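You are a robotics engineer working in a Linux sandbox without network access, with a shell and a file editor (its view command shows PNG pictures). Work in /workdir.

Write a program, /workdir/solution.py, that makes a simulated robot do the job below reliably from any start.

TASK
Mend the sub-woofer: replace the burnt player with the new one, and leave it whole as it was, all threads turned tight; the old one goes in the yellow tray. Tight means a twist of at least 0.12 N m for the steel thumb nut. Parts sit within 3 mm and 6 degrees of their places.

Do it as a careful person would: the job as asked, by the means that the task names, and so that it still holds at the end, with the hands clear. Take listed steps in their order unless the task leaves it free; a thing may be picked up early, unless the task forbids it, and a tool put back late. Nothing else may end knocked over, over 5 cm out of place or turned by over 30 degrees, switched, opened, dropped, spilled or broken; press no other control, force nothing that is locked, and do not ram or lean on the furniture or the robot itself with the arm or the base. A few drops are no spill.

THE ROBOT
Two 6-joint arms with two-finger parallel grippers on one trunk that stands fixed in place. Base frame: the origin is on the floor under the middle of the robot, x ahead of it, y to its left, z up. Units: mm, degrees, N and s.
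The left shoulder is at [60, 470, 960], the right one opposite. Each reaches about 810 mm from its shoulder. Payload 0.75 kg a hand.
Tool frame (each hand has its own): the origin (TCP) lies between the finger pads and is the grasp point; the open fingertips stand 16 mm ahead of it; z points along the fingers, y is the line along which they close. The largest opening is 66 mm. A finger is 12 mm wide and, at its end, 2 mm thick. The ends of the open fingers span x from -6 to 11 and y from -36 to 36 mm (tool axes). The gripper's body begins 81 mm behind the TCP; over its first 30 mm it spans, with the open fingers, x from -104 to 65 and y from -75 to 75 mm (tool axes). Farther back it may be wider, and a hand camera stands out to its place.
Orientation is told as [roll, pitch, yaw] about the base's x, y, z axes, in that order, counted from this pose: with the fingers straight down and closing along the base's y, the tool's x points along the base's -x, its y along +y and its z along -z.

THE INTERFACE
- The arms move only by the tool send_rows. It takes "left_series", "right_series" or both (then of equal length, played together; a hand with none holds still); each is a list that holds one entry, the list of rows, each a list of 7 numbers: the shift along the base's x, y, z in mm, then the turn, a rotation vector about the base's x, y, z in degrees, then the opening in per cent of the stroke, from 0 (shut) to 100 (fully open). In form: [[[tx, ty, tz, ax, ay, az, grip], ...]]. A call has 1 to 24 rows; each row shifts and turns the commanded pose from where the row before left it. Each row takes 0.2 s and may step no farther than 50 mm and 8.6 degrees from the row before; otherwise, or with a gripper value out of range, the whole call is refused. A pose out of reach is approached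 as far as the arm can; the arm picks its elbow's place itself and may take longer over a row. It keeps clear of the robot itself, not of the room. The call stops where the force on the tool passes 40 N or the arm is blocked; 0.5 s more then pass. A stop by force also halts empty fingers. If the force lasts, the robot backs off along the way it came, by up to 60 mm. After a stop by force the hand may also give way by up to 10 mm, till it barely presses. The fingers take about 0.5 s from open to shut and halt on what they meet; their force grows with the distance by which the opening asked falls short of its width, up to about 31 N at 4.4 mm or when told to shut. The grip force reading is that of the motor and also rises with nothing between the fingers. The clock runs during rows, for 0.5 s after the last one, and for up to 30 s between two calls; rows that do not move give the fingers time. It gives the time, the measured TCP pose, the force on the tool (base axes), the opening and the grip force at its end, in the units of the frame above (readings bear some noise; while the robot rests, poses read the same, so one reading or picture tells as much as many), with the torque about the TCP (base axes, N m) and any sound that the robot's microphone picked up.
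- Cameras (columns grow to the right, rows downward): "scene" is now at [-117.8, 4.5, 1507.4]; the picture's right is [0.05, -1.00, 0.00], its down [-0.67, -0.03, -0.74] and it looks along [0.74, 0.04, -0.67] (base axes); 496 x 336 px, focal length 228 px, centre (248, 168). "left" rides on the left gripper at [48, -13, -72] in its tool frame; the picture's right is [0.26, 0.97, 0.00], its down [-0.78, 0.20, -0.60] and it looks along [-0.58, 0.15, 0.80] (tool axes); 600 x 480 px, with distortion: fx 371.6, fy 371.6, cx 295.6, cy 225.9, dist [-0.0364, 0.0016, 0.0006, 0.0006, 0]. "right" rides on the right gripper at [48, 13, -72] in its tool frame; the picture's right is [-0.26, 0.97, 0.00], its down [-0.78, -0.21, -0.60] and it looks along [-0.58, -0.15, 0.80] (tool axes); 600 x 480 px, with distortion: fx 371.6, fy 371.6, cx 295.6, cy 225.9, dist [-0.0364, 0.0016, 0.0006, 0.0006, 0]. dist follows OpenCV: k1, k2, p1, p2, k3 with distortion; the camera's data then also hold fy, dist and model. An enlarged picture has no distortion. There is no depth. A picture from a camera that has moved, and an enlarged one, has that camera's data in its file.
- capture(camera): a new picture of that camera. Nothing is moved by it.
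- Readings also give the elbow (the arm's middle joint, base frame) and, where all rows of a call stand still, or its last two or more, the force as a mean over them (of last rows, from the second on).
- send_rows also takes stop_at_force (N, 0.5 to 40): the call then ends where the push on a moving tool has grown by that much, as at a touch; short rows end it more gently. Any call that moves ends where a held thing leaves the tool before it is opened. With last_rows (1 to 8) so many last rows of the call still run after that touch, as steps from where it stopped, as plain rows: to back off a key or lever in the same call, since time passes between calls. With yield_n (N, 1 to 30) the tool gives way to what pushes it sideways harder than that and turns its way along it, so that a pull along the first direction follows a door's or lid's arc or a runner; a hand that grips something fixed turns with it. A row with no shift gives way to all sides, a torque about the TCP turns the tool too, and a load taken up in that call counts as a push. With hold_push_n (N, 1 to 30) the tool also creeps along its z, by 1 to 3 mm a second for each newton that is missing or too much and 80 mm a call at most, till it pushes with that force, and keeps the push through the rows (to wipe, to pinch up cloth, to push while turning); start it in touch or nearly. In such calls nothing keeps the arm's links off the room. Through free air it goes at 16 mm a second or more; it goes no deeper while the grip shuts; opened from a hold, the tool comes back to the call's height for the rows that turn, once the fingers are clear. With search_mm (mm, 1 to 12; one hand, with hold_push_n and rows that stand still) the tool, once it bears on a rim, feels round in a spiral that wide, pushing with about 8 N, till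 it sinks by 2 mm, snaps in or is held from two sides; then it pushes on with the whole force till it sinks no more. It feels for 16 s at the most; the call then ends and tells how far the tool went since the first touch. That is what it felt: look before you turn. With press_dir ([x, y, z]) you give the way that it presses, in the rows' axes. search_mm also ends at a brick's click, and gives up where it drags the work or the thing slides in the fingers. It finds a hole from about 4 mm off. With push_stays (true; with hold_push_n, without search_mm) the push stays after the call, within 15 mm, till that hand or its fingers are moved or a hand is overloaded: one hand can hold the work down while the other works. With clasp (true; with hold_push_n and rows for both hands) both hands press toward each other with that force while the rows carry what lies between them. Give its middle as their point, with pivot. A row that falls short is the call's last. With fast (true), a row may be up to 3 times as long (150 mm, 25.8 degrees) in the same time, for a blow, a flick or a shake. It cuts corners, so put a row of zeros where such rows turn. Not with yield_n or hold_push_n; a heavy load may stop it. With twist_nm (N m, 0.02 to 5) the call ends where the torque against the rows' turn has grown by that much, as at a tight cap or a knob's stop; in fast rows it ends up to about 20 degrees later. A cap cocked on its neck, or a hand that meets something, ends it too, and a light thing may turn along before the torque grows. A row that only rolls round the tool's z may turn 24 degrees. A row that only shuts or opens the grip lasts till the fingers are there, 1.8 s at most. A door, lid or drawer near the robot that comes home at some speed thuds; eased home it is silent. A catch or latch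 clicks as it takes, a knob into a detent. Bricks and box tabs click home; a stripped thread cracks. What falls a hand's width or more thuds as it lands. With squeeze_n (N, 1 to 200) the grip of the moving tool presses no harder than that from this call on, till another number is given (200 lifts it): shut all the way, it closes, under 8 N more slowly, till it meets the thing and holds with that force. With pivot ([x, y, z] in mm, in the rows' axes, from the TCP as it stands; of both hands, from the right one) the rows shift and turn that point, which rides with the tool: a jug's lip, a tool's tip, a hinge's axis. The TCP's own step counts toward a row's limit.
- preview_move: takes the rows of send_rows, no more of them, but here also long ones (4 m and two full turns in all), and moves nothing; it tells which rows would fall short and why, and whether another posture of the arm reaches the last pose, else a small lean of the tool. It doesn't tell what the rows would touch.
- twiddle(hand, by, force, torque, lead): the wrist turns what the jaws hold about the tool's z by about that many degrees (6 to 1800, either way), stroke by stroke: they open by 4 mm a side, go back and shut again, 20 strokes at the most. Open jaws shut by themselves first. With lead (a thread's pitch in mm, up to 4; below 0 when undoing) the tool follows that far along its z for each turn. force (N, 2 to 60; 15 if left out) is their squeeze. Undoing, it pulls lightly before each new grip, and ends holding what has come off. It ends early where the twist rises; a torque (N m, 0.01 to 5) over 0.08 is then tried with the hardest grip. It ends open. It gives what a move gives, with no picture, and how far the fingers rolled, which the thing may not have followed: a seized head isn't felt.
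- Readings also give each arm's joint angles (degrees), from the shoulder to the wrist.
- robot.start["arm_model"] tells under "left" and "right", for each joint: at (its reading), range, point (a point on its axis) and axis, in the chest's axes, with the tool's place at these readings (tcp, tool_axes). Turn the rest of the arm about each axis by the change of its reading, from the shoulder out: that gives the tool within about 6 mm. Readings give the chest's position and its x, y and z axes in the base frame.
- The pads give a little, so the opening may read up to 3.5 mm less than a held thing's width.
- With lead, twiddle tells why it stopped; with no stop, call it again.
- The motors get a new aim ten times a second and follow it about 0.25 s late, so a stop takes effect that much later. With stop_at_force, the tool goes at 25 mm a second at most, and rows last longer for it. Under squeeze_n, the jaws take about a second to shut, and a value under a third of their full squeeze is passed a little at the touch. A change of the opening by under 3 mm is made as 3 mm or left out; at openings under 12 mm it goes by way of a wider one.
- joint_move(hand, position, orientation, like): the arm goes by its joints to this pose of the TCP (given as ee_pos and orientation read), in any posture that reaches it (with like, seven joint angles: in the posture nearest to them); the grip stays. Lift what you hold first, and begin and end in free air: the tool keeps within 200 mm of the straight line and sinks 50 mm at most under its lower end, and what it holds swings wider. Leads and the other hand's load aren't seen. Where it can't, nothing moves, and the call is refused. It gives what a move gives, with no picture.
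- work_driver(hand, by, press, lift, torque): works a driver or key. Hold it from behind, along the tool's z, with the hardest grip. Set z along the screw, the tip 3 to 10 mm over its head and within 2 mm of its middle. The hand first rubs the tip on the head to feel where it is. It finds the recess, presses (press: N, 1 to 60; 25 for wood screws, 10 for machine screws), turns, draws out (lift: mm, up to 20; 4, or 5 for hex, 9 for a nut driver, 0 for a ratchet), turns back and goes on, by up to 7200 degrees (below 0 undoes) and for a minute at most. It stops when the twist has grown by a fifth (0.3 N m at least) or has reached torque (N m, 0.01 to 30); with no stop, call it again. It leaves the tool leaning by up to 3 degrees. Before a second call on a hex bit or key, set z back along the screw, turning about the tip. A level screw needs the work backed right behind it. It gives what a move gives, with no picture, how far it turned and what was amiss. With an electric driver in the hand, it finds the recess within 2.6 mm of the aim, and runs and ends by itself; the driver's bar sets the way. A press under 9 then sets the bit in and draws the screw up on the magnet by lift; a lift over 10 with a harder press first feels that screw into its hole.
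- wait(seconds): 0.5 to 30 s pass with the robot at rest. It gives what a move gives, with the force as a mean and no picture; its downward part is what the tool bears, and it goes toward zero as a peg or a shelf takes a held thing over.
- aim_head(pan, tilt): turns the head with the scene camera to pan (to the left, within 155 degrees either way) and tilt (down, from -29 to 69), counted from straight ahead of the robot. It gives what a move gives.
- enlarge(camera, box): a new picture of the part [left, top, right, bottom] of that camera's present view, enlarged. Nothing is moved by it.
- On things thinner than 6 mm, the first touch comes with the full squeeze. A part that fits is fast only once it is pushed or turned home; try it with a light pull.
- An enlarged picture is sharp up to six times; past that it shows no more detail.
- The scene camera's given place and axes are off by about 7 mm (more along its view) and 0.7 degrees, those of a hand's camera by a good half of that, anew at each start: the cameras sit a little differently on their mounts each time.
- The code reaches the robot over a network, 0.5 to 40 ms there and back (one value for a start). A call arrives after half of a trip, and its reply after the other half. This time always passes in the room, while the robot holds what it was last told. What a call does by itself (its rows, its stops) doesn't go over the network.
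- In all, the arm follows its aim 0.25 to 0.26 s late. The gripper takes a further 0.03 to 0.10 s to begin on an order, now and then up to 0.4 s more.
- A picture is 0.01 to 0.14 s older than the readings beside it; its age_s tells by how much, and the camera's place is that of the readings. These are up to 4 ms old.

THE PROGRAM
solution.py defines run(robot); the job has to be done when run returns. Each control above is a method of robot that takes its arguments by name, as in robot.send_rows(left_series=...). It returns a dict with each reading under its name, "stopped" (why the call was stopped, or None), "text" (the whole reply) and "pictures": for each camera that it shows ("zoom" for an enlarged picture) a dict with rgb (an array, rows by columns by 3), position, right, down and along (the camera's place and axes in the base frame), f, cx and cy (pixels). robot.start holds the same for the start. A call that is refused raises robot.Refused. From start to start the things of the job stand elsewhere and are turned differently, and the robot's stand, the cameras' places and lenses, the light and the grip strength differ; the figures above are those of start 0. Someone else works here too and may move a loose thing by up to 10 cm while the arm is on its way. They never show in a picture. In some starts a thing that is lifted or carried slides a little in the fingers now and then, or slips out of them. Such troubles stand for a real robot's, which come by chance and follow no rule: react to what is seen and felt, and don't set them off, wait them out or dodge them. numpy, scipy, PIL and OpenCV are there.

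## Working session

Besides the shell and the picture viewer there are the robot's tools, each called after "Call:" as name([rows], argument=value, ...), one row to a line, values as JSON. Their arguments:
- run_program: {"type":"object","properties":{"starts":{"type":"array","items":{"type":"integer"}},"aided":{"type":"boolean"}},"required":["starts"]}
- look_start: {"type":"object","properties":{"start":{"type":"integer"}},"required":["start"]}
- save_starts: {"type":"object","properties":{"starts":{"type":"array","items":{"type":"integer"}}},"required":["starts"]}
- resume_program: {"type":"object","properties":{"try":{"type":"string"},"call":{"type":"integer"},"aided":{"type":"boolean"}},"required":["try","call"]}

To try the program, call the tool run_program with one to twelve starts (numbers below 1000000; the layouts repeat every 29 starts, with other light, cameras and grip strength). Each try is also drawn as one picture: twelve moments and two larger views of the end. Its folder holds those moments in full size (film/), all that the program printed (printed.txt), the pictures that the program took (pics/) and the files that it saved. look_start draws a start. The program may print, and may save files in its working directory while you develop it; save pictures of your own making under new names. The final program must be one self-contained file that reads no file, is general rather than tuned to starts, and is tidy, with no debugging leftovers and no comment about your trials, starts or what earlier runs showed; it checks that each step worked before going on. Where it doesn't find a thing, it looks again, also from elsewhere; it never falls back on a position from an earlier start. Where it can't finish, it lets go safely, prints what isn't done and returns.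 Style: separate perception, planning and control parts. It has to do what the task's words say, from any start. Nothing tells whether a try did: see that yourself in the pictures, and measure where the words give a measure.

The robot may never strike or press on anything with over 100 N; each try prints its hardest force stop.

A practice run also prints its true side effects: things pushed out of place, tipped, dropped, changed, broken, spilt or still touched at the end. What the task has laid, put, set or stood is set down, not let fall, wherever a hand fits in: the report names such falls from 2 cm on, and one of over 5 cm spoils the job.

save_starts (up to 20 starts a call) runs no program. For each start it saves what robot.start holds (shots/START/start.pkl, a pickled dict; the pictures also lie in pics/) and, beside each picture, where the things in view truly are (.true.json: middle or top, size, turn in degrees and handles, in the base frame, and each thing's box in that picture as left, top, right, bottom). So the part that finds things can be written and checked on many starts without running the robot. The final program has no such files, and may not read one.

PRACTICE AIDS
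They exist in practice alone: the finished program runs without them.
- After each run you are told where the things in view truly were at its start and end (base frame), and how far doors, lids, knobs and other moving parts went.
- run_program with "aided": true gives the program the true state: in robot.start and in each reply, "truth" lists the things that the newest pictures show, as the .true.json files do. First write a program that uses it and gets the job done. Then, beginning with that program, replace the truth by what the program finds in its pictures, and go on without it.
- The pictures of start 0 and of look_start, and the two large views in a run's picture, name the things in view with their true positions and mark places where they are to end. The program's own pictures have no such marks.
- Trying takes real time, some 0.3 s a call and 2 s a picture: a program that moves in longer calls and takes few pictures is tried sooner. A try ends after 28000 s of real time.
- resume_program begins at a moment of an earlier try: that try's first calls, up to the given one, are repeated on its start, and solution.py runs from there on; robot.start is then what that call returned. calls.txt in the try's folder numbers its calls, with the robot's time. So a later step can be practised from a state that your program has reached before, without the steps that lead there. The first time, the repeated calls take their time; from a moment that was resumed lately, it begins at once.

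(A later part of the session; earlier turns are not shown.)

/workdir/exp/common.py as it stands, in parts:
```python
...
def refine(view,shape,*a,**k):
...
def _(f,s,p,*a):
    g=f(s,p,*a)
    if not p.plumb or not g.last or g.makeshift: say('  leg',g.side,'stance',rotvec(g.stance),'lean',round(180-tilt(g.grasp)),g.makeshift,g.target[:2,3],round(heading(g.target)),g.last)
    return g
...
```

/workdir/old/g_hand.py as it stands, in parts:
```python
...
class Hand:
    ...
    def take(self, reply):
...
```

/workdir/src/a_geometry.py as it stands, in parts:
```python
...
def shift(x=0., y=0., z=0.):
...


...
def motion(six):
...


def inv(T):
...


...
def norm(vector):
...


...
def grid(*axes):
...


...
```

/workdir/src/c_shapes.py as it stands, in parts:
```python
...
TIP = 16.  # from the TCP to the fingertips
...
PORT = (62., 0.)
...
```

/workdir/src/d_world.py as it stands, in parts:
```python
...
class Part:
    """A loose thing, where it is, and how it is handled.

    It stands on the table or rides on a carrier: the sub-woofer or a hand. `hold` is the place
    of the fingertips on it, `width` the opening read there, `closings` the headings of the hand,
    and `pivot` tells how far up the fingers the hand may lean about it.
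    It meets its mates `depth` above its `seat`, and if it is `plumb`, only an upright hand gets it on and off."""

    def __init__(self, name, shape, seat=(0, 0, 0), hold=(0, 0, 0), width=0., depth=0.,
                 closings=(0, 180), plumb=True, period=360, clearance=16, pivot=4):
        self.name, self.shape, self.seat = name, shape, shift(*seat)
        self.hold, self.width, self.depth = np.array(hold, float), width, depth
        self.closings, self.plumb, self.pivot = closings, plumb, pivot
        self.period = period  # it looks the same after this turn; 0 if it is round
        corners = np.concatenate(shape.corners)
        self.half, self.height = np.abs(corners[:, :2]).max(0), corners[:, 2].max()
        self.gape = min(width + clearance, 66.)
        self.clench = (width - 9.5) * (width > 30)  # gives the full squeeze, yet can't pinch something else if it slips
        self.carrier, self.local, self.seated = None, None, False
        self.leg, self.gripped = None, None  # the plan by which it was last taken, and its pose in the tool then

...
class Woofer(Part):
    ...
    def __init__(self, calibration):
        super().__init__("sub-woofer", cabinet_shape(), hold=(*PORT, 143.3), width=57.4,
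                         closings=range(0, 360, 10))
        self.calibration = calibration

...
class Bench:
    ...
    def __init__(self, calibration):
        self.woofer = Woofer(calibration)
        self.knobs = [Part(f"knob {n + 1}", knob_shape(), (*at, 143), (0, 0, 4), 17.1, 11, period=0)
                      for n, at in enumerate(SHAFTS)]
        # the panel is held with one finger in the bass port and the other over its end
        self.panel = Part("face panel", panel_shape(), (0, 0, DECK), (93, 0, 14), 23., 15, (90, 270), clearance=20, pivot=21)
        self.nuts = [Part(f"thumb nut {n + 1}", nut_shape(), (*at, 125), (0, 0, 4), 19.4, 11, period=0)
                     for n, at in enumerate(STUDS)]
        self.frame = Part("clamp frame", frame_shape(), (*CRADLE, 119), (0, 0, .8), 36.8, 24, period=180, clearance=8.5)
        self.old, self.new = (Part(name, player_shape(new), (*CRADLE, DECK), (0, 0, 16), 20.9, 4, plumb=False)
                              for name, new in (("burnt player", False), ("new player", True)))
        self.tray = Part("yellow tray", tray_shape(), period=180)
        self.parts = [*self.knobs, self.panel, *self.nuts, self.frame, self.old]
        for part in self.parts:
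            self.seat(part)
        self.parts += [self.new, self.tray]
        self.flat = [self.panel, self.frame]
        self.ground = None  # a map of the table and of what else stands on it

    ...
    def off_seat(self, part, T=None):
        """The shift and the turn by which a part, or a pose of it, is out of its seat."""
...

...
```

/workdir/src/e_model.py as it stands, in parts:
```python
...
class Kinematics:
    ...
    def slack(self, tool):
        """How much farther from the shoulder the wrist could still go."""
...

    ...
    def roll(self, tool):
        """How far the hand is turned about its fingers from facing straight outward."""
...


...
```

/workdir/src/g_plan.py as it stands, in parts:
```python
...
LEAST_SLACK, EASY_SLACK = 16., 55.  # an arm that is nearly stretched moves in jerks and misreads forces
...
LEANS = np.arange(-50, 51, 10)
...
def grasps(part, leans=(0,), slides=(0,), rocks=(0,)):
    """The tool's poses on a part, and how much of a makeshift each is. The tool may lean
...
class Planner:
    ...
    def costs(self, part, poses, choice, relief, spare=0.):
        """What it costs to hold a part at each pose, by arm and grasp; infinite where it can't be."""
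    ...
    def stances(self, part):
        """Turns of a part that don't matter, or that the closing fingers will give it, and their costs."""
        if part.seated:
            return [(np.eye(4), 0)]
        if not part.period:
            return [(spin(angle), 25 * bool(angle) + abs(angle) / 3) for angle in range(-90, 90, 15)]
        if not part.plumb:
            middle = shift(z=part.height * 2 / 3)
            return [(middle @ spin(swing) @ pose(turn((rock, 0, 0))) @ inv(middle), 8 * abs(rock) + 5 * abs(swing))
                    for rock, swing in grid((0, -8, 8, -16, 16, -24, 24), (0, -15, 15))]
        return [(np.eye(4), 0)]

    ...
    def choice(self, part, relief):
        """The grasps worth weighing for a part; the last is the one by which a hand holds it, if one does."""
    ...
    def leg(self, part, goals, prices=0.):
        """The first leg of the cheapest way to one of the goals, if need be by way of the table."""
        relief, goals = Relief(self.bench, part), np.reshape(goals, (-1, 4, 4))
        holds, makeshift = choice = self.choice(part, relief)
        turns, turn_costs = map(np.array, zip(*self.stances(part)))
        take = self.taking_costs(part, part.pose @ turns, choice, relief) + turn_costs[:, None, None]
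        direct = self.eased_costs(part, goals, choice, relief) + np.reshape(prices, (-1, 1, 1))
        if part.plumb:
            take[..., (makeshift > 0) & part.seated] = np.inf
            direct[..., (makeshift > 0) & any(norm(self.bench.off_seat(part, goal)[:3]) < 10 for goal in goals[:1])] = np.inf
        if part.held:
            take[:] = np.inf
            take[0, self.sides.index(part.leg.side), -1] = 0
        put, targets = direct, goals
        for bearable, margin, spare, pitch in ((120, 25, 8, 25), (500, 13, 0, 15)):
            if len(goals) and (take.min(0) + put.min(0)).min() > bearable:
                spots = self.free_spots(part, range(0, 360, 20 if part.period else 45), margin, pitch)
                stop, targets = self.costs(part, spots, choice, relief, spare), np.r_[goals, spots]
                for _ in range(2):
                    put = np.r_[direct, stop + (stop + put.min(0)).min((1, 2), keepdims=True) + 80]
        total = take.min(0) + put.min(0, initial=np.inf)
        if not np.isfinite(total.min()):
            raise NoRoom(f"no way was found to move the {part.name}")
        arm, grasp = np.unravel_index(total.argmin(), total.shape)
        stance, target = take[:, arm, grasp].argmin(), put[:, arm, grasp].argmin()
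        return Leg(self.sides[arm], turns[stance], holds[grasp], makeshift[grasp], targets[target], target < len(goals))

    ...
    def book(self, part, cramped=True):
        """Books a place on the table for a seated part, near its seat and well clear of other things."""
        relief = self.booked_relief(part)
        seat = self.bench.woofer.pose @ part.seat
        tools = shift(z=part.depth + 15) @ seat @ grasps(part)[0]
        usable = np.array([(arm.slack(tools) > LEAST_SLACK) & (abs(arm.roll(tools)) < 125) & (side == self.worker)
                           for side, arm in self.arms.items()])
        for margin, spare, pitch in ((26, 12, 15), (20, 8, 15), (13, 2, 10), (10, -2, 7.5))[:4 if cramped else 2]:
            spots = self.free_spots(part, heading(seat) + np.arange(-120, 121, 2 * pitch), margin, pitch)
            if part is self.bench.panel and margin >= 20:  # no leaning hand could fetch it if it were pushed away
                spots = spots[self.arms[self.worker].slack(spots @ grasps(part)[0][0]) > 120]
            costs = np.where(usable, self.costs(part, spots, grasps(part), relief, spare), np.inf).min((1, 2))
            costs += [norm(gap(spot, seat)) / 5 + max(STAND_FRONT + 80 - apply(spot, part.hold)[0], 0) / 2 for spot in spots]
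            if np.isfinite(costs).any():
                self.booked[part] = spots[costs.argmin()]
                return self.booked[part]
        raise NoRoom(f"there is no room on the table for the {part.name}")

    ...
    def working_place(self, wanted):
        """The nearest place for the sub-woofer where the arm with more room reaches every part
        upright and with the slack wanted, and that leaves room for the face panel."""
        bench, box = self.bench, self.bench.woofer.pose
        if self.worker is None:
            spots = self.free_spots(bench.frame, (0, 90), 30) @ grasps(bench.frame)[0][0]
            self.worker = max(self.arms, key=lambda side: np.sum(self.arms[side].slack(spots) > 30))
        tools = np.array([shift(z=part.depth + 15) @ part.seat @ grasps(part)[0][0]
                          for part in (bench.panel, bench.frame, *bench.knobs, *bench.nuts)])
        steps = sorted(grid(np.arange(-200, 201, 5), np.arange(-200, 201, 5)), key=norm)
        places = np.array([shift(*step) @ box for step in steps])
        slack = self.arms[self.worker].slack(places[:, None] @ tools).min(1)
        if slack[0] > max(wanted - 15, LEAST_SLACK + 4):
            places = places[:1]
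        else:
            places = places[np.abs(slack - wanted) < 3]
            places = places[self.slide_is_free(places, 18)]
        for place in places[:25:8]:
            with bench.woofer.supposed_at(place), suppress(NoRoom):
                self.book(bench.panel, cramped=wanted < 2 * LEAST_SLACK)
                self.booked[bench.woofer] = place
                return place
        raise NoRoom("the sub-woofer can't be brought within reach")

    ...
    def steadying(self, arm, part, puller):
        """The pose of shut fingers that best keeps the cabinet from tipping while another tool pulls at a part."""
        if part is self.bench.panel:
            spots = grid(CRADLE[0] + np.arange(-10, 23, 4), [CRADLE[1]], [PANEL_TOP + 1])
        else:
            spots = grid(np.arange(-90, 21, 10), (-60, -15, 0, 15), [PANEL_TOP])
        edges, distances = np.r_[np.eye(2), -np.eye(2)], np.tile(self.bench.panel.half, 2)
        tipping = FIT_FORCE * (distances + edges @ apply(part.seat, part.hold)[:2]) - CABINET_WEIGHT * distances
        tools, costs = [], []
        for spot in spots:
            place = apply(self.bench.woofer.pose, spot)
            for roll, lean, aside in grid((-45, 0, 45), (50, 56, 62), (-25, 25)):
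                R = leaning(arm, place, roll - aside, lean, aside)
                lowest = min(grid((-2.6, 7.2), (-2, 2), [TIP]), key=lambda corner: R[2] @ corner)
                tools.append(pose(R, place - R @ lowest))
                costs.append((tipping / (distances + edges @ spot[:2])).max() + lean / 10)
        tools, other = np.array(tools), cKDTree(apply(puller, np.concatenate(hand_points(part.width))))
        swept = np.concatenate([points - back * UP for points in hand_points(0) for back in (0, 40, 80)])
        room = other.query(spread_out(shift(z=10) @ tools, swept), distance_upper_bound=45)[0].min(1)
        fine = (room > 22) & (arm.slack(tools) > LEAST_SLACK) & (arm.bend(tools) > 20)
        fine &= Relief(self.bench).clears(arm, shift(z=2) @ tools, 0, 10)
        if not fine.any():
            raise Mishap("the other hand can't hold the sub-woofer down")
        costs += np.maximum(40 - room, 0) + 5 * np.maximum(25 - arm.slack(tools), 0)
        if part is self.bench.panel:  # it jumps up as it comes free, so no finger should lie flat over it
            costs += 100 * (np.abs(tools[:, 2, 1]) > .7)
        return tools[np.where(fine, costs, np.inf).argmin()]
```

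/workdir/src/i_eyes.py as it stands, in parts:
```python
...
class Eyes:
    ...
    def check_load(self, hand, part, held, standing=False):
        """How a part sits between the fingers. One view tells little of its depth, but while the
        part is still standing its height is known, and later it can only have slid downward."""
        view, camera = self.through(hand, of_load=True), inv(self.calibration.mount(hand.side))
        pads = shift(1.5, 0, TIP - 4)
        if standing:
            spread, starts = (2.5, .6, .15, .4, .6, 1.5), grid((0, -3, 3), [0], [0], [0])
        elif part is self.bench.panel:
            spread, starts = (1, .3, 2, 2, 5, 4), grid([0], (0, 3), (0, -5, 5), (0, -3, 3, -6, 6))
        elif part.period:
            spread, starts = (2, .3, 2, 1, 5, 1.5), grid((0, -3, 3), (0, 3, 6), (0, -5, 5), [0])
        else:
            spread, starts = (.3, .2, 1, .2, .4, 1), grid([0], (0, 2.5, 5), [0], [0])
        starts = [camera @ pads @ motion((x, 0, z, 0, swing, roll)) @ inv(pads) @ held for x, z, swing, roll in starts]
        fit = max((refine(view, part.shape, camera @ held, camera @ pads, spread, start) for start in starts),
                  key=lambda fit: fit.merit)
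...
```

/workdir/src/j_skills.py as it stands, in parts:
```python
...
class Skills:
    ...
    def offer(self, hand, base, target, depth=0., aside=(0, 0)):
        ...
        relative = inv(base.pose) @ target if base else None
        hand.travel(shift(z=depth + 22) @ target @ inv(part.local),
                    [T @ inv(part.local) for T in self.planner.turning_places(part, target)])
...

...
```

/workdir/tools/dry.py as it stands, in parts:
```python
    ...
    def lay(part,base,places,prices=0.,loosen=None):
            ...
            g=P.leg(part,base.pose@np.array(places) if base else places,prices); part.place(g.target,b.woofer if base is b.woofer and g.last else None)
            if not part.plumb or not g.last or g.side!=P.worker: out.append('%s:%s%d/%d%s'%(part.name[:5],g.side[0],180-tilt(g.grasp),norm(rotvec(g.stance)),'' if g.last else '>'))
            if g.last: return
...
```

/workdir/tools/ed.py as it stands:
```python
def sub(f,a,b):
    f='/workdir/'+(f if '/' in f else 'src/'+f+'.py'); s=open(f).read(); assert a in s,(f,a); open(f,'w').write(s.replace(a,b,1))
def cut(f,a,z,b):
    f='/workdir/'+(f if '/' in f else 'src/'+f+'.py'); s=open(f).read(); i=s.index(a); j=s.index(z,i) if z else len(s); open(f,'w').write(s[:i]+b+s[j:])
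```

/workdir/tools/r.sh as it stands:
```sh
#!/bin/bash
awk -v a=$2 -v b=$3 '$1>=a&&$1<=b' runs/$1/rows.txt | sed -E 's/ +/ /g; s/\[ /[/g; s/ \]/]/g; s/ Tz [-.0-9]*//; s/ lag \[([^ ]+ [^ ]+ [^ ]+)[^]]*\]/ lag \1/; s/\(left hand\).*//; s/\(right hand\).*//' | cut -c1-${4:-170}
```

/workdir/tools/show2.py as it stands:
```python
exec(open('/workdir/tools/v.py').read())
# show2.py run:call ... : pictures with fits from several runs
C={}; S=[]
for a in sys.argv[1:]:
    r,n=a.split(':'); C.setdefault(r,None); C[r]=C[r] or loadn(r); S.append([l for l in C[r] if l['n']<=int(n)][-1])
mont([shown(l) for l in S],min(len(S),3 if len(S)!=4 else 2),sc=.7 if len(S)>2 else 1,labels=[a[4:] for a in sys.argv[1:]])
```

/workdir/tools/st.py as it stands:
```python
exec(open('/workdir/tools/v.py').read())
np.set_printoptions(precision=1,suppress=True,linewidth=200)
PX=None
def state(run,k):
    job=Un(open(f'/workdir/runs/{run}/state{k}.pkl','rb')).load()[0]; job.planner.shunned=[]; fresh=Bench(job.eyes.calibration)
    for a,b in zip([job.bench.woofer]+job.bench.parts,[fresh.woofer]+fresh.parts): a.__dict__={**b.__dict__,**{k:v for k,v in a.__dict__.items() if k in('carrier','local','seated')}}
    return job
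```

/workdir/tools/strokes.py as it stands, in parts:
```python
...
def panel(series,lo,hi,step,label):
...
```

```bash
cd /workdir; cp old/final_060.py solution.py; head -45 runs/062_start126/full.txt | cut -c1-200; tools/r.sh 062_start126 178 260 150
```

```text
 177    0 STEP 5 lift off the face panel
 184  258   load m0.65 n140 [ 0.7 -1.  -0.   0.1 -0.3  0.4] w 21.1
 184  258    believed [385.4 109.3 870.9] -88.3 [-0.   0.2]
 184  258     true sub-woofer face panel [387.0, 108.0, 870.0] -88.0 0 [850.0, 890.0]
 203  277   ! stopped in row 2 (left hand): the force on the tool passed its limit at 40 N (the readings are from after the stop); the commanded pose is now the measured one stopped in row 2 (left han
 203  277   ** MISHAP stopped in row 2 (left hand): the force on the tool passed its limit at 40 N (the readings are from after the stop); the commanded pose is now the measured one ['pull', 'inch', '
 215  292   load m0.64 n141 [ 0.4 -1.   0.   0.3  0.1  0.3] w 21.1
 215  292    believed [387.  107.6 870.8] -89.2 [-0.   0.2]
 215  292     true sub-woofer face panel [388.0, 106.0, 870.0] -89.0 0 [850.0, 890.0]
 236  313   pull (6, 34) False Fmin -24.6 w 20.6
 248  331   sink left 1.1 xy [-1.1 -0.7] F [-0.6 -3.1  6.6]
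 261  345   ! None heard: pop
 261  345   pull (6, 36, 6) True Fmin -16.0 w 20.5
 284  375   pull (np.float64(9.153185751626552), 16, np.float64(12.153185751626552)) True Fmin -6.0 w 20.0
 288  385   load m0.62 n129 [ 0.9 -1.2  0.7  4.1  2.8  0.8] w 20.0
 288  385    believed [336.9 320.2 788. ] 0.9 [3.2 4. ]
 288  385     true sub-woofer face panel [340.0, 318.0, 788.0] 1.0 5 [757.0, 820.0]
 291  390   sink left -0.7 xy [ 0.5 -0. ] F [-2.5  0.8  8. ]
 295  396   see face panel 0.55 [ 0.1  0.3 -0.2  0.1]
 295  396 END
 297  401   sight m0.71 n1090 [ 3.1 -1.1  0.3 -0.5]
 299  405   see face panel 0.86 [ 0.7 -0.1  0.5  0. ]
 301  410   see face panel 0.55 [-0.9  0.1 -0.1 -0. ]
 304  416   ** MISHAP the face panel is not where it was expected ['bring', 'pick', 'grasp']
 309  424   see face panel 0.86 [1.  1.  0.2 0.4] tilt [0. 0.] box [-50.  215.1  -0.7]
 313  438   see face panel 0.86 [ 0.5 -0.1 -0.   0. ]
 315  443   see face panel 0.56 [-0.9 -0.  -0.2 -0.1]
 321  457   settle 6 [ 1.  -0.1  0.6] [-0.6 -0.9 -0.3] slack 319
 323  459   ** MISHAP the face panel is not where it was expected ['bring', 'pick', 'grasp']
 328  468   see face panel 0.86 [ 0.4 -1.6  0.  -0.4] tilt [0. 0.] box [-50.3 213.3  -1. ]
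 332  483   see face panel 0.86 [0.3 0.1 0.3 0.1]
 334  488   see face panel 0.55 [-0.6  0.2 -0.2 -0. ]
 338  495   ** MISHAP the face panel is not where it was expected ['bring', 'pick', 'grasp']
 343  503   see face panel 0.83 [-1.6 -0.2  0.5 -0.9] tilt [0. 0.] box [-52.3 213.5  -0.6]
 347  519   see face panel 0.86 [ 0.1 -0.4 -0.1  0. ]
 349  524   see face panel 0.56 [-0.6  0.6 -0.  -0.1]
 353  532   ** MISHAP the face panel is not where it was expected ['bring', 'pick', 'grasp']
 358  540   see face panel 0.86 [ 0.3 -1.6 -0.1  0. ] tilt [0. 0.] box [-52.5 212.2  -1. ]
 362  555   see face panel 0.85 [ 0.1 -0.2  0.3  0. ]
 364  560   see face panel 0.55 [-0.8  0.5 -0.3 -0. ]
 370  573   settle 6 [ 1.1 -1.  -0.6] [-0.3 -0.8 -0.4] slack 319
 372  576   ** MISHAP the face panel is not where it was expected ['bring', 'pick', 'grasp']
 377  584   see face panel 0.86 [ 0.4  0.3  0.4 -0.4] tilt [0. 0.] box [-53.2 212.6  -0.7]
 381  599   see face panel 0.87 [-0.2 -0.5  0.1  0. ]
 383  604   see face panel 0.55 [-0.6  0.6 -0.5 -0. ]
179 255.3 l 28 [-88. -126.5 109. 6. 4. -88.7] tip [91.8 1.2 164.8] F [1.9 -1.2 3.] w 43.0 lag -4.6 0.7 -4.5
181 257.6 l 8 [1.4 -3.1 -40.8 0. 0. 0.] tip [91.8 -0.7 123.8] F [1.6 -1.6 3.1] w 43.0 lag 1.3 -0.6 0.2
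182 258.5 l 1 [0. 0. 0. 0. 0. 0.] tip [93.2 -0.2 123.2] F [3.4 -2.6 4.8] w 21.1 lag -1.3 -0.5 0.6
185 259.8 l 3 [3.3 -1.1 7.2 -0.7 -1. 0.3] tip [93.2 -0.3 123.2] F [-6.6 6.3 -0.8] w 21.1 lag 2. -1.5 7.8
186 260.8 l 2 [0.4 -0.2 3. -0.1 -0.1 -0.] tip [93.1 -0.3 123.2] F [-13.9 13.1 -6.3] w 21.1 lag 2.3 -1.7 10.8
187 261.7 l 2 [0.4 -0.3 3. -0.2 -0.3 -0.] tip [93.1 -0.3 123.2] F [-10.5 9.5 -6.7] w 21.1 lag 2.8 -2. 13.8
188 262.6 l 2 [0.5 -0.3 3. -0.2 -0.3 -0.] tip [93.2 -0.3 123.2] F [3.6 -2.6 -1.6] w 21.1 lag 3.2 -2.3 16.8
189 263.6 l 2 [0.7 -0.6 3. -0.2 -0.3 -0.] tip [93.1 -0.2 123.3] F [-11.7 9.5 -11.] w 21.1 lag 4. -2.9 19.7
190 264.5 l 2 [0.4 -0.3 3. -0.2 -0.3 -0.] tip [93.1 -0.3 123.3] F [1.7 -2.4 -6.9] w 21.1 lag 4.4 -3.1 22.7
191 265.4 l 2 [0.8 -0.5 3. -0.2 -0.3 -0.] tip [93.2 -0.4 123.4] F [2.6 -2.6 -8.5] w 21.1 lag 5.1 -3.6 25.6
192 266.4 l 2 [0.7 -0.5 3. -0.2 -0.3 -0.] tip [93.3 -0.6 123.4] F [-2.4 1.1 -12.7] w 21.1 lag 5.8 -3.9 28.6
193 267.3 l 2 [0.7 -0.4 3. -0.2 -0.3 -0.] tip [92.7 -1.9 124.8] F [-13.9 10.3 -19.7] w 21.2 lag 7. -2.9 30.2
194 268.3 l 2 [0.7 0.7 3. -0.1 -0.2 -0.] tip [92.9 -2. 124.9] F [-1.7 0.8 -15.4] w 21.2 lag 7.5 -2.2 33.1
195 269.2 l 2 [0.9 0.4 3. -0.2 -0.3 -0.] tip [93. -2.4 125.] F [-1.2 -0.7 -16.3] w 21.2 lag 8.3 -1.5 36.
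196 270.1 l 2 [0.8 0.4 3. -0.2 -0.3 -0.] tip [93.7 -3.7 125.] F [6.6 -6. -17.2] w 21.1 lag 8.5 0.3 39.
197 271.1 l 2 [0.4 0.4 3. -0.2 -0.3 -0.] tip [93.7 -3.7 125.] F [8.9 -10.3 -16.8] w 21.1 lag 8.9 0.7 42.
198 272.0 l 2 [0.4 0.4 3. -0.2 -0.3 -0.] tip [94.7 -3.6 123.6] F [19.1 -18.7 -15.3] w 20.9 lag 8.3 0.9 46.4
199 272.9 l 2 [1.7 -1.2 3. -0.4 -0.4 -0.] tip [94.8 -3.6 123.5] F [9.4 -10.4 -19.] w 20.9 lag 9.9 -0.4 49.4
200 273.9 l 2 [-0.2 0.4 3. -0.2 -0.3 -0.] tip [94.4 -3.3 124.7] F [-1.3 -1.5 -23.1] w 21.0 lag 10.1 -0.3 51.3
201 274.8 l 2 [-0.3 0.6 3. -0.2 -0.2 -0.] tip [95. -4. 124.3] F [18.7 -18.7 -19.] w 20.9 lag 9.2 1. 54.7
202 275.8 l 2 [1.4 -1.1 3. -0.3 -0.3 -0.] tip [95. -3.9 124.3] F [6.1 -7.4 -24.] w 20.9 lag 10.6 -0.1 57.6
203 276.9 l 2 [-0.3 0.4 3. -0.2 -0.3 -0.] tip [95.6 -4.3 123.8] F [-1.6 1.2 -1.3] w 20.8 lag 0. 0. 0. stopped in row 2 
204 278.1 l 3 [2. -1.7 8. -0.7 -0.8 -0.] tip [95.6 -4.3 123.8] F [-5.6 3.4 -6.9] w 20.8 lag 2. -1.7 7.9
205 278.8 l 1 [0. 0. 0. 0. 0. 0.] tip [96. -4.1 124.1] F [-3.8 3.6 -4.1] w 30.8 lag 1.6 -1.9 7.6
206 280.9 l 8 [2.8 -2.3 56.6 -0.9 -1.1 -0.] tip [101.3 -9.5 179.3] F [-4.1 3.4 -4.2] w 30.8 lag -0.6 0.7 8.9
209 285.8 l 11 [-7.2 6.8 -20.3 1.9 2.5 0.5] tip [94.2 0.6 160.6] F [4.3 -4. 2.7] w 42.8 lag -1.4 -2. 7.4
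211 288.9 l 8 [0.2 -5.1 -36.7 -0.8 -0.6 -1.1] tip [92.7 -1.6 127.4] F [2.2 -1.5 2.8] w 42.8 lag 0.3 -0. -3.4
212 291.1 l 8 [0.2 0. -2.8 0. 0. 0.] tip [92.2 -1. 123.3] F [2.8 -2.4 2.5] w 42.8 lag 0.8 -0.5 1.3
213 292.0 l 1 [0. 0. 0. 0. 0. 0.] tip [93.3 -0.6 123.2] F [0.5 0.1 2.4] w 21.1 lag -1.1 -0.4 0.1
216 293.3 l 3 [3.1 -1.2 7.8 -0.7 -0.9 0.4] tip [93.4 -0.6 123.1] F [0.4 0.8 5.2] w 21.0 lag 1.9 -1.6 7.9
217 294.3 l 2 [0.3 -0.3 3. -0.1 -0.1 -0.] tip [93.5 -0.7 123.1] F [0.6 0.2 -1.7] w 21.0 lag 2.1 -1.8 10.9
218 295.2 l 2 [0.6 -0.6 3. -0.2 -0.3 -0.] tip [93.3 -0.6 123.2] F [-11.3 11.1 -11.9] w 21.0 lag 2.9 -2.5 13.8
219 296.1 l 2 [0.4 -0.3 3. -0.2 -0.3 -0.] tip [93.3 -0.6 123.2] F [-2.1 3. -8.1] w 21.0 lag 3.3 -2.8 16.8
220 297.1 l 2 [0.7 -0.6 3. -0.2 -0.3 -0.] tip [93.3 -0.6 123.2] F [-6.8 6.1 -12.] w 21.0 lag 4.1 -3.5 19.8
221 298.0 l 2 [0.7 -0.7 3. -0.2 -0.3 -0.] tip [93.3 -0.6 123.2] F [2.5 -1.9 -8.4] w 21.0 lag 4.8 -4.1 22.8
222 299.0 l 2 [0.7 -0.7 3. -0.2 -0.3 -0.] tip [93.7 -1.8 123.2] F [8.4 -8.4 -2.9] w 20.9 lag 5.3 -3.6 25.8
223 299.9 l 2 [0.5 0.1 3. -0.2 -0.3 -0.] tip [93.7 -2. 123.4] F [6.9 -6.9 -9.7] w 20.9 lag 5.8 -3.3 28.6
224 300.8 l 2 [0.5 0.2 3. -0.2 -0.3 -0.] tip [93.6 -2. 123.4] F [-0.4 0.3 -17.1] w 20.9 lag 6.3 -3.1 31.6
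225 301.8 l 2 [0.6 0.2 3. -0.3 -0.3 -0.] tip [93.6 -2.1 123.5] F [6.9 -6.9 -15.9] w 20.9 lag 6.9 -2.8 34.5
226 302.7 l 2 [0.5 0.3 3. -0.2 -0.3 -0.] tip [93.7 -2.2 123.4] F [10.4 -11. -14.] w 20.9 lag 7.3 -2.4 37.6
227 303.6 l 2 [1.4 -0.5 3. -0.3 -0.3 -0.] tip [93.7 -2.3 123.5] F [9.4 -8.7 -16.5] w 20.8 lag 8.8 -2.8 40.5
228 304.6 l 2 [0.5 0.4 3. -0.2 -0.3 -0.] tip [94. -2.3 123.3] F [13.5 -13. -14.9] w 20.8 lag 8.9 -2.4 43.7
229 305.5 l 2 [1.5 -0.6 3. -0.3 -0.3 -0.] tip [94.1 -2.5 123.4] F [7.9 -9.8 -18.1] w 20.8 lag 10.4 -2.9 46.6
230 306.5 l 2 [0.3 0.4 3. -0.2 -0.3 -0.] tip [94.1 -2.7 123.6] F [6.1 -7.1 -19.7] w 20.8 lag 10.7 -2.2 49.4
231 307.4 l 2 [0.2 0.4 3. -0.2 -0.3 -0.] tip [94.2 -3.5 123.7] F [11.7 -12.6 -18.7] w 20.8 lag 10.8 -1.1 52.3
232 308.3 l 2 [1.3 -0.6 3. -0.2 -0.3 -0.] tip [94.2 -4.2 124.9] F [-0.4 -1.4 -24.1] w 20.8 lag 12.2 -1. 54.1
233 309.3 l 2 [-0.1 0.6 3. -0.2 -0.2 -0.] tip [94.4 -4.6 125.1] F [12.2 -12.7 -21.1] w 20.8 lag 11.9 -0. 56.9
234 310.2 l 2 [1.2 -0.7 3. -0.2 -0.3 -0.] tip [94.5 -4.7 125.3] F [8.8 -10.3 -23.5] w 20.8 lag 13. -0.6 59.7
235 311.2 l 2 [-0. 0.4 3. -0.2 -0.3 -0.] tip [95. -5.1 127.5] F [3.2 -6.6 -24.6] w 21.0 lag 12.5 0.2 60.5
236 313.3 l 8 [-10.5 -1.9 -52.4 3.9 4.1 -0.6] tip [97.4 -3.1 124.] F [-4.8 5.4 -7.9] w 20.6 lag -0.3 -3.7 11.5
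237 318.7 r 24 [48.9 462.2 -107.7 21.5 -43.9 46.] tip [-75.8 -83.1 225.1] F [-0.3 1.1 3.4] w 0.0 lag 3.2 1.7 1.5
238 320.0 r 4 [14.4 9.5 -13.3 0. 0. 0.] tip [-61.9 -78.5 205.4] F [-2.7 -8.5 1.] w 0.0 lag 0.7 4.5 6.7
239 321.4 r 4 [15. 14.2 -6.8 0. 0. 0.] tip [-45.7 -63.4 198.6] F [-3.3 -7.8 -0.5] w 0.0 lag -0.1 3.5 7.
240 322.7 r 4 [13.3 8.4 -13.4 0. 0. 0.] tip [-32.7 -55.6 185.] F [-3.8 -8.8 1.1] w 0.0 lag 0.4 3.9 7.4
241 324.1 r 4 [14.7 9.9 -13.1 0. 0. 0.] tip [-17.3 -45.7 172.3] F [-3. -8. 0.6] w 0.0 lag 0.3 3.8 7.4
242 325.4 r 4 [13.9 9.3 -13.7 0. 0. 0.] tip [-3.9 -36. 158.9] F [-3.5 -9. 0.5] w 0.0 lag 1.1 3.3 7.4
243 326.4 r 2 [0.3 -0.3 -4. 0. 0. 0.] tip [-3.5 -34.8 156.7] F [-1.8 -4.3 1.8] w 0.0 lag 0. -1.5 -1.7
244 327.3 r 2 [0.1 -1. -4. 0. 0. 0.] tip [-2.6 -33.7 157.2] F [-0.4 2.7 3.6] w 0.0 lag -0.4 -3.6 -6.1
245 328.2 r 2 [-0.7 -2.5 -4. -0.8 0.5 -0.2] tip [-2.8 -34.8 153.7] F [0.4 0.8 2.3] w 0.0 lag -1.2 -5.1 -6.6
246 329.2 r 2 [0. 0.1 -2.5 0. -0. 0.] tip [-2.7 -36.2 150.] F [-0.6 1.5 3.4] w 0.0 lag -1.2 -3.7 -5.5
247 330.1 r 2 [0.1 0.3 -2.5 0.1 -0.1 0.] tip [-2.2 -36.1 149.9] F [-1.5 -0.3 3.9] w 0.0 lag -1.5 -3.6 -7.9
248 331.0 r 2 [-0.2 -0.8 -2.5 -0.2 0.1 -0.1] tip [-2.2 -35.8 149.7] F [-0.6 -3.1 6.6] w 0.0 lag -1.8 -4.5 -10.2
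249 332.6 r 5 [-1.5 -4.9 -15.6 -1.6 0.9 -0.4] tip [-2.1 -35.8 149.5] F [-2.2 -4.7 13.3] w 0.0 lag -3.3 -9.5 -25.6
250 334.1 r 5 [-1.5 -4.9 -15.6 -1.6 0.9 -0.4] tip [-1.3 -36.4 149.6] F [-0.5 -2.4 21.] w 0.0 lag -5.6 -13.9 -41.4
251 335.7 r 5 [-1.5 -4.9 -15.6 -1.6 0.9 -0.4] tip [-0.8 -37.3 149.3] F [-0.9 -4.5 28.] w 0.0 lag -7.7 -18. -56.7
252 336.6 l 2 [2.4 2. -3.4 -0.1 -0.2 0.4] tip [97.8 -3.1 123.7] F [2.3 -0.9 3.1] w 20.6 lag 1.7 -1.7 8.4
253 337.5 l 2 [0.2 -0.4 3. -0.2 -0.2 -0.] tip [97.9 -3.1 123.7] F [-0.3 0.5 -0.3] w 20.6 lag 1.9 -2.1 11.4
254 338.5 l 2 [0.5 -0.7 3. -0.3 -0.3 -0.] tip [98. -3.1 123.7] F [9.2 -7.7 2.2] w 20.6 lag 2.3 -2.8 14.4
255 339.4 l 2 [0.4 -0.6 3. -0.3 -0.3 -0.] tip [97.8 -3.1 123.8] F [-4.6 4.1 -8.] w 20.6 lag 2.9 -3.4 17.3
256 340.4 l 2 [0.5 -0.6 3. -0.2 -0.3 -0.] tip [97.7 -3.1 123.9] F [-9.8 9.4 -12.5] w 20.6 lag 3.5 -4.1 20.2
257 341.3 l 2 [0.6 -0.6 3. -0.2 -0.3 -0.] tip [97.7 -3.1 123.9] F [0.6 0.4 -10.4] w 20.6 lag 4.1 -4.7 23.2
258 342.2 l 2 [0.6 -0.7 3. -0.3 -0.3 -0.] tip [97.7 -3.1 123.9] F [-4.7 4.6 -13.9] w 20.6 lag 4.7 -5.4 26.2
259 343.2 l 2 [0.6 -0.7 3. -0.3 -0.3 -0.] tip [97.7 -3.1 123.9] F [-5.5 5.9 -16.] w 20.6 lag 5.3 -6.1 29.2
260 344.1 l 2 [0.6 -0.7 3. -0.3 -0.3 -0.] tip [97.8 -3.2 123.9] F [6.8 -5.1 -12.7] w 20.6 lag 5.8 -6.7 32.2
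```

```bash
cd /workdir; sed -i 's/(93, 0, 14), 23., 15/(94, 0, 14), 20.7, 15/' src/d_world.py; tools/r.sh 062_start126 261 295 150; (python3 tools/dry.py $(cut -d' ' -f1-15 /tmp/all29.txt) > /tmp/d1.txt 2>&1 &  python3 tools/dry.py $(cut -d' ' -f16-29 /tmp/all29.txt) > /tmp/d2.txt 2>&1; wait); cat /tmp/d1.txt /tmp/d2.txt | cut -c1-150
```

```text
261 345.1 l 2 [0.6 -0.6 3. -0.3 -0.3 -0.] tip [99.7 -6.2 130.8] F [-1.8 2.6 -7.7] w 20.5 lag 4.6 -4.4 28.2 heard: pop
262 346.4 l 4 [-2.5 2.6 -19.9 1.7 1.6 -0.3] tip [99.4 -7.3 130.] F [7.8 -6.8 3.1] w 20.2 lag 2.5 -0.6 9.
263 348.9 r 10 [8.8 21.5 67.8 6.6 -4.2 1.6] tip [-0.4 -33.4 152.4] F [-0.7 -1.1 -1.3] w 0.0 lag 0.9 -0.2 8.2
264 349.9 r 2 [-1. -1.1 5. -0. 0. -0.] tip [-0.7 -33.4 152.2] F [1.4 2.1 -2.6] w 0.0 lag 0.2 -1.3 13.4
265 350.8 r 2 [-0.5 0.6 5. 0.5 -0.3 0.1] tip [0.3 -33.7 153.9] F [2.8 5.9 -2.2] w 0.0 lag -1.2 -0.5 16.6
266 351.8 r 2 [-0.7 -0. 5. 0.3 -0.2 0.1] tip [0.2 -34. 158.1] F [1.9 3.3 -5.1] w 0.0 lag -1.9 -0.1 17.4
267 352.7 r 2 [-0.9 -0.8 5. 0.1 -0. 0.] tip [-0.2 -34.5 161.9] F [2.1 3.5 -5.4] w 0.0 lag -2.6 -0.3 18.6
268 354.1 r 4 [-14.5 -9.9 13.5 0. 0. 0.] tip [-13.2 -41.5 180.9] F [4.6 11.1 -3.] w 0.0 lag -4.3 -3. 12.9
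269 355.4 r 4 [-16.2 -12.7 7.9 0. 0. 0.] tip [-29.2 -53.4 190.8] F [4.1 10.6 -3.] w 0.0 lag -4.7 -3.8 10.7
270 356.7 r 4 [-14.8 -10.5 11.5 0. 0. 0.] tip [-45.2 -63.8 203.2] F [3.7 9.9 -2.2] w 0.0 lag -4. -3.7 9.5
271 358.1 r 4 [-13.5 -9.9 12.6 0. 0. 0.] tip [-58.7 -73. 217.4] F [2.9 9.4 -2.8] w 0.0 lag -4.3 -4.2 7.6
272 359.6 r 4 [-14.6 -10.4 12. 0. 0. 0.] tip [-73.8 -83.1 230.] F [2.9 10. -1.3] w 0.0 lag -4.2 -4.3 6.7
274 365.7 r 24 [-47.2 -461.3 89.4 -22.8 45.9 -46.2] tip [-142.4 -535.7 332.6] F [4.4 1.9 4.1] w 65.7 lag -4.7 -3.4 -10.5
275 366.6 l 2 [-0.4 -1.1 -0.8 -0.1 -0.3 -0.4] tip [99. -7.8 130.6] F [6.1 -4.2 4.6] w 20.1 lag 2.6 -1.3 7.7
276 367.6 l 2 [0.5 0.1 3. -0.1 -0.1 -0.] tip [98.9 -7.8 130.6] F [-2. 1.9 -1.9] w 20.1 lag 3.3 -1.2 10.7
277 368.5 l 2 [1.1 -0.4 3. -0.3 -0.3 -0.] tip [99. -7.9 133.7] F [-10.7 10.3 -4.1] w 20.1 lag 4.2 -1.4 10.6
278 369.5 l 2 [-0. 0.6 3. 0. 0. 0.] tip [101. -9.9 137.4] F [8. -8.6 -0.4] w 20.1 lag 2.4 1. 9.9
279 370.4 l 2 [-1.1 1.1 3. 0.1 0.1 0.] tip [100. -9.1 135.4] F [9.4 -8.2 -1.9] w 20.0 lag 2.1 1.4 14.9
280 371.4 l 2 [0.9 -0. 3. -0.4 -0.5 -0.] tip [99.7 -8.7 135.1] F [11.6 -11.4 -0.3] w 20.0 lag 3.4 0.9 18.2
281 372.3 l 2 [1.5 -0.6 3. -0.3 -0.3 -0.] tip [99.6 -8.4 138.] F [-3.6 3.7 -5.] w 20.0 lag 5. 0.1 18.3
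282 373.2 l 2 [-0.1 0.6 3. -0. -0. -0.] tip [99.6 -7.3 138.4] F [-0.1 0.8 -6.] w 20.0 lag 4.9 -0.4 20.9
283 374.2 l 2 [0.6 -0.6 3. -0.2 -0.3 -0.] tip [100.9 -7.9 138.8] F [1.9 -2.2 -4.4] w 20.0 lag 4.3 -0.5 23.5
284 375.1 l 2 [-0.2 -0.2 3. -0.2 -0.3 -0.] tip [100.8 -7.9 141.7] F [4.3 -4.4 -5.1] w 20.0 lag 4.1 -0.7 23.6
285 376.4 l 4 [-1.2 1. 15. 0.4 0.5 0.] tip [100. -7.1 155.2] F [2.2 -3. -6.5] w 20.0 lag 3.6 -0.5 25.1
287 385.4 l 39 [-149.8 317.1 -150.8 1.3 3.8 89.9] tip [-47.4 307.9 34.8] F [2. -0.1 1.7] w 20.0 lag 1.7 1.6 -5.
289 388.3 l 8 [2. -2.5 -15.5 3.5 -3.3 0.5] tip [-45.2 308.6 17.8] F [1.2 0. 1.9] w 20.0 lag 0.3 -0.3 1.2
290 389.2 l 2 [0.2 -0.1 -2.5 0. 0. 0.] tip [-45.4 308.8 15.3] F [-0.5 0. 2.2] w 20.0 lag 0.4 -0.2 0.1
291 390.2 l 2 [0.3 -0.3 -2.5 0. 0. 0.] tip [-45.7 308.4 13.6] F [-2.5 0.8 8.] w 20.0 lag 1. -0. -0.7
292 391.1 l 2 [-1. 0. 0.7 0.1 0.1 0.2] tip [-45.7 308.4 13.6] F [2.4 0.6 8.7] w 20.0 lag 0. 0. 0.
293 393.3 l 1 [0. 0. 0. 0. 0. 0.] tip [-46.2 308.8 13.7] F [-1.4 0.7 0.2] w 43.0 lag 0.4 -0.4 -0.1
294 395.5 l 8 [6.1 -1.7 51. -0.3 -1.2 -0.1] tip [-46.5 307.3 57.] F [-1.3 0.2 -5.5] w 43.0 lag 6.4 -2.2 7.4
l 054_start87 slide [-100.   65.] l30 sl77 burnt:l30/0 new p:r30/0> new p:l30/0 slide [103. -59.] l30 sl-35
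l 055_start146 slide [-90. 120.] r30 sl36 burnt:r10/0 new p:r0/0 slide [  93. -114.] r30 sl-109
l 054_start89 slide [-85.  65.] l19 sl78 burnt:l19/0 new p:l30/0 slide [ 88. -59.] l19 sl-24
l 053_start90 burnt:l0/0 new p:r10/16> new p:l30/0
l 052_start62 slide [-90.  65.] l19 sl77 burnt:l30/0 new p:l40/0 slide [ 93. -59.] l19 sl-29
l 055_start121 slide [-80.  75.] l19 sl70 burnt:r30/0 new p:r10/0> new p:r30/0 slide [ 83. -69.] l19 sl-35
l 055_start122 slide [-55.  45.] l10 sl73 burnt:l30/0 new p:r19/0> new p:l0/0 slide [ 58. -39.] l10 sl5
l 054_start94 burnt:l10/0 new p:l30/0
l 052_start66 slide [-105.   60.] l30 sl76 burnt:l19/0 new p:l40/0> new p:l30/0 slide [108. -54.] l30 sl-36
l 051_start67 slide [-95.  55.] l19 sl76 burnt:l19/0 new p:l50/0 slide [ 98. -49.] l19 sl-27
l 055_start126 slide [-75.  70.] l19 sl69 burnt:r19/0 new p:r50/0 slide [ 78. -64.] l19 sl-28
l 053_start98 new p:l0/0 slide [-75.  50.] l19 sl83 burnt:l10/0 new p:l0/0 slide [ 79. -44.] l19 sl-2
l 053_start99 slide [-35.  20.] l10 sl37 new p:l10/0 burnt:r10/0 new p:l0/0 slide [ 38. -14.] l10 sl1
l 055_start129 new p:l10/0 slide [-95. 100.] l30 sl67 burnt:r10/0 new p:l10/0 slide [ 98. -94.] l30 sl-65
l 053_start101 slide [-105.   60.] l30 sl84 burnt:l10/0 new p:l40/0 slide [108. -54.] l30 sl-31
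l 052_start73 slide [-85.  75.] l19 sl78 burnt:l30/0 new p:r30/0> new p:l10/0 slide [ 88. -69.] l19 sl-30
l 055_start132 slide [-80.  70.] l19 sl69 burnt:r19/0 new p:r19/0 slide [ 83. -64.] l19 sl-32
l 054_start104 burnt:l19/0 new p:l30/0
l 055_start134 slide [-95.  95.] l30 sl57 burnt:r10/0 new p:r19/0 slide [ 98. -89.] l30 sl-72
l 052_start77 slide [-90.  70.] l19 sl78 burnt:l19/0 new p:r30/0> new p:l19/0 slide [ 93. -64.] l19 sl-31
l 055_start136 slide [-100.   60.] l19 sl77 burnt:l30/0 new p:l30/7 slide [103. -54.] l19 sl-32
l 055_start137 slide [-95.  95.] l30 sl56 burnt:r10/0 new p:r10/0 slide [ 98. -89.] l30 sl-72
l 055_start138 slide [-95. 105.] l30 sl66 burnt:r10/0 new p:r10/0 slide [ 98. -99.] l30 sl-70
l 053_start81 slide [-90.  65.] l19 sl78 burnt:l19/0 new p:r10/0> new p:l19/0 slide [ 93. -59.] l19 sl-27
l 055_start140 slide [-25.  20.] l0 sl70 burnt:l19/0 new p:r19/7 slide [ 28. -14.] l0 sl39
l 054_start112 slide [-80.  40.] l19 sl82 burnt:l10/0 new p:l30/7 slide [ 83. -34.] l19 sl-1
l 055_start142 slide [-70.  95.] l19 sl83 burnt:l0/0 new p:r10/0> new p:l30/0 slide [ 73. -89.] l19 sl-27
l 053_start85 slide [-60.  45.] l10 sl74 burnt:l30/0 new p:r10/0> new p:l0/0 slide [ 63. -39.] l10 sl3
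l 053_start86 slide [-95.  70.] l30 sl77 burnt:l19/0 new p:r19/0> new p:l19/0 slide [ 98. -64.] l30 sl-35
```

```bash
cd /workdir; python3 tools/show2.py 062_start126:184 062_start126:288 062_start126:295 062_start126:301
```

```text
(no output)
```

View /workdir/view/a.jpg

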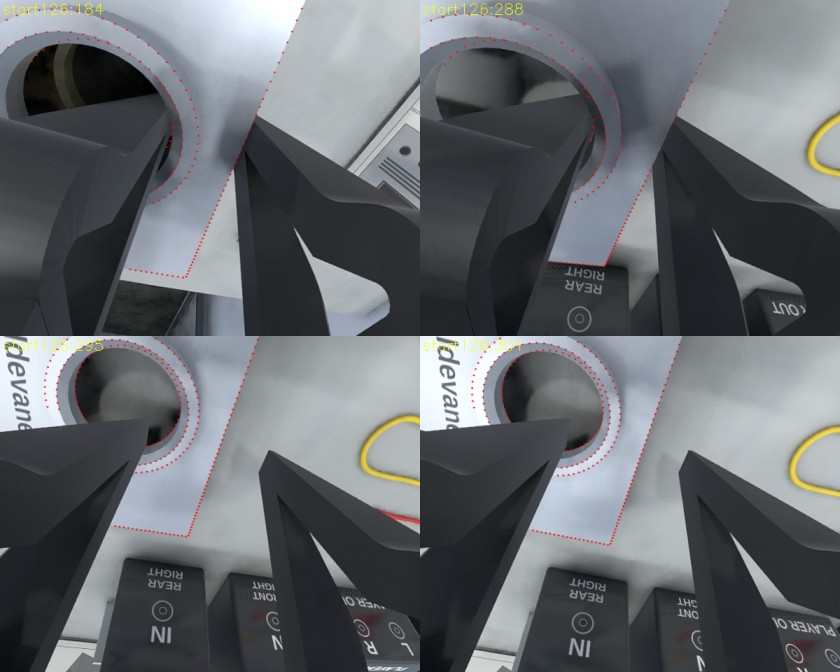

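```bash
cd /workdir; python3 - <<'E'
exec(open('tools/ed.py').read())
sub('d_world','''    It meets its mates `depth` above its `seat`, and if it is `plumb`, only an upright hand gets it on and off."""''',
'''    It meets its mates `depth` above its `seat`; the hand that gets it on and off may lean by `sway`."""''')
sub('d_world','''plumb=True, period''','''sway=0, period''')
sub('d_world','''self.closings, self.plumb, self.pivot = closings, plumb, pivot''','''self.closings, self.sway, self.pivot = closings, sway, pivot''')
sub('d_world','''(94, 0, 14), 20.7, 15, (90, 270), clearance=20, pivot=21)''','''(94, 0, 14), 20.7, 15, (90, 270), 20,
                          clearance=21, pivot=21)''')
sub('d_world','''20.9, 4, plumb=False)''','''20.9, 4, sway=np.inf)''')
sub('g_plan','''        if not part.plumb:
            middle''','''        if part in (self.bench.old, self.bench.new):
            middle''')
sub('g_plan','''        if part.plumb:
            take[..., (makeshift > 0) & part.seated] = np.inf
            direct[..., (makeshift > 0) & any(norm(self.bench.off_seat(part, goal)[:3]) < 10 for goal in goals[:1])] = np.inf
''','''        too_askew = makeshift > part.sway
        take[..., too_askew & part.seated] = np.inf
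        direct[..., too_askew & any(norm(self.bench.off_seat(part, goal)[:3]) < 10 for goal in goals[:1])] = np.inf
''')
sub('g_plan','''        seat = self.bench.woofer.pose @ part.seat
        tools = shift(z=part.depth + 15) @ seat @ grasps(part)[0]
        usable = np.array([(arm.slack(tools) > LEAST_SLACK) & (abs(arm.roll(tools)) < 125) & (side == self.worker)
                           for side, arm in self.arms.items()])
''','''        seat, choice = self.bench.woofer.pose @ part.seat, grasps(part, LEANS[np.abs(LEANS) <= part.sway])
        tools = shift(z=part.depth + 15) @ seat @ choice[0]
        taking = np.array([np.where((arm.slack(tools) > LEAST_SLACK) & (abs(arm.roll(tools)) < 125) & (side == self.worker),
                                    np.maximum(EASY_SLACK - arm.slack(tools), 0), np.inf) for side, arm in self.arms.items()])
''')
sub('g_plan','''            costs = np.where(usable, self.costs(part, spots, grasps(part), relief, spare), np.inf).min((1, 2))''',
'''            costs = (taking + self.costs(part, spots, choice, relief, spare)).min((1, 2))''')
sub('g_plan','''        """The nearest place for the sub-woofer where the arm with more room reaches every part
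        upright and with the slack wanted, and that leaves room for the face panel."""''',
'''        """The nearest place for the sub-woofer where the arm with more room reaches the port and the small
        parts upright and with the slack wanted, and that leaves room for the face panel."""''')
sub('g_plan','''        tools = np.array([shift(z=part.depth + 15) @ part.seat @ grasps(part)[0][0]
                          for part in (bench.panel, bench.frame, *bench.knobs, *bench.nuts)])''',
'''        tools = np.array([shift(z=part.depth + 15) @ part.seat @ grasps(part)[0][0]
                          for part in (bench.woofer, bench.frame, *bench.knobs, *bench.nuts)])''')
sub('d_world','''hold=(*PORT, 143.3), width=57.4,
''','''hold=(*PORT, 143.3), width=57.4, depth=14,
''')
sub('g_plan','''np.arange(-10, 23, 4)''','''np.arange(-10, 27, 4)''')
cut('i_eyes','        if standing:\n','        fit = max((refine(view, part.shape, camera @ held','''        if standing:
            spread, starts = (2.5, .6, .15, .4, .6, 1.5), grid((0, -3, 3), [0], [0], [0])
        elif part is self.bench.panel:
            spread, starts = (1.5, .6, 3, 5, 5, 1.5), grid([0], (0, 4, 8), (0, -4, 4, -8, 8), (0, -4, 4))
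        elif part.period:
            spread, starts = (2, .3, 2, 1, 5, 1.5), grid((0, -3, 3), (0, 3, 6), [0], (0, -5, 5))
        else:
            spread, starts = (.3, .2, 1, .2, .4, 1), grid([0], (0, 2.5, 5), [0], [0])
        starts = [camera @ pads @ motion((x, 0, z, droop, swing, 0)) @ inv(pads) @ held for x, z, droop, swing in starts]
''')
sub('i_eyes','pads = shift(1.5, 0, TIP - 4)','pads = shift(1.5, 0, TIP - part.pivot)')
sub('j_skills','''shift(z=depth + 22) @ target''','''shift(z=depth + 22 + 10 * (part is self.bench.panel)) @ target''')
E
grep -n "plumb" src/*.py tools/dry.py exp/common.py | cut -c1-140; sed -i 's/not p.plumb/p.sway>50/' exp/common.py; sed -i "s/if not part.plumb or not g.last/if part.sway or not g.last/" tools/dry.py; grep -n "woofer.depth\|\.depth" src/*.py | cut -c1-150
```

```text
src/h_hand.py:48:        """How the aim has to leave the tool for each newton of a plumb pull."""
src/h_hand.py:184:        """The step aside that makes a plumb force of a strain."""
src/h_hand.py:194:        """A short step up or down, steered toward the plumb line through a pose unless that strains the elbow."""
tools/dry.py:9:            if not part.plumb or not g.last or g.side!=P.worker: out.append('%s:%s%d/%d%s'%(part.name[:5],g.side[0],180-tilt(
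exp/common.py:94:    if not p.plumb or not g.last or g.makeshift: say('  leg',g.side,'stance',rotvec(g.stance),'lean',round(180-tilt(g.grasp
src/d_world.py:32:        self.hold, self.width, self.depth = np.array(hold, float), width, depth
src/g_plan.py:155:            roll, slack = np.abs(arm.roll(tools)), arm.slack(shift(z=part.depth + 15) @ tools)
src/g_plan.py:260:        tools = shift(z=part.depth + 15) @ seat @ choice[0]
src/g_plan.py:288:        tools = np.array([shift(z=part.depth + 15) @ part.seat @ grasps(part)[0][0]
src/j_skills.py:58:        self.lift(hand, part, part.depth + 1 if part.seated else 5)
src/j_skills.py:71:        self.lift(hand, part, part.depth + 1 + hand.miss(start)[2])
src/j_skills.py:227:                return self.lift(hand, nut, nut.depth + 1)
src/j_skills.py:234:        hand = self.mate(nut, places, nut.depth - THREAD_LENGTH, 2.5)
src/k_job.py:130:            hand = self.skills.mate(part, places, part.depth, 2)
src/k_job.py:140:        hand = self.skills.mate(part, [part.seat], part.depth, 5)
```

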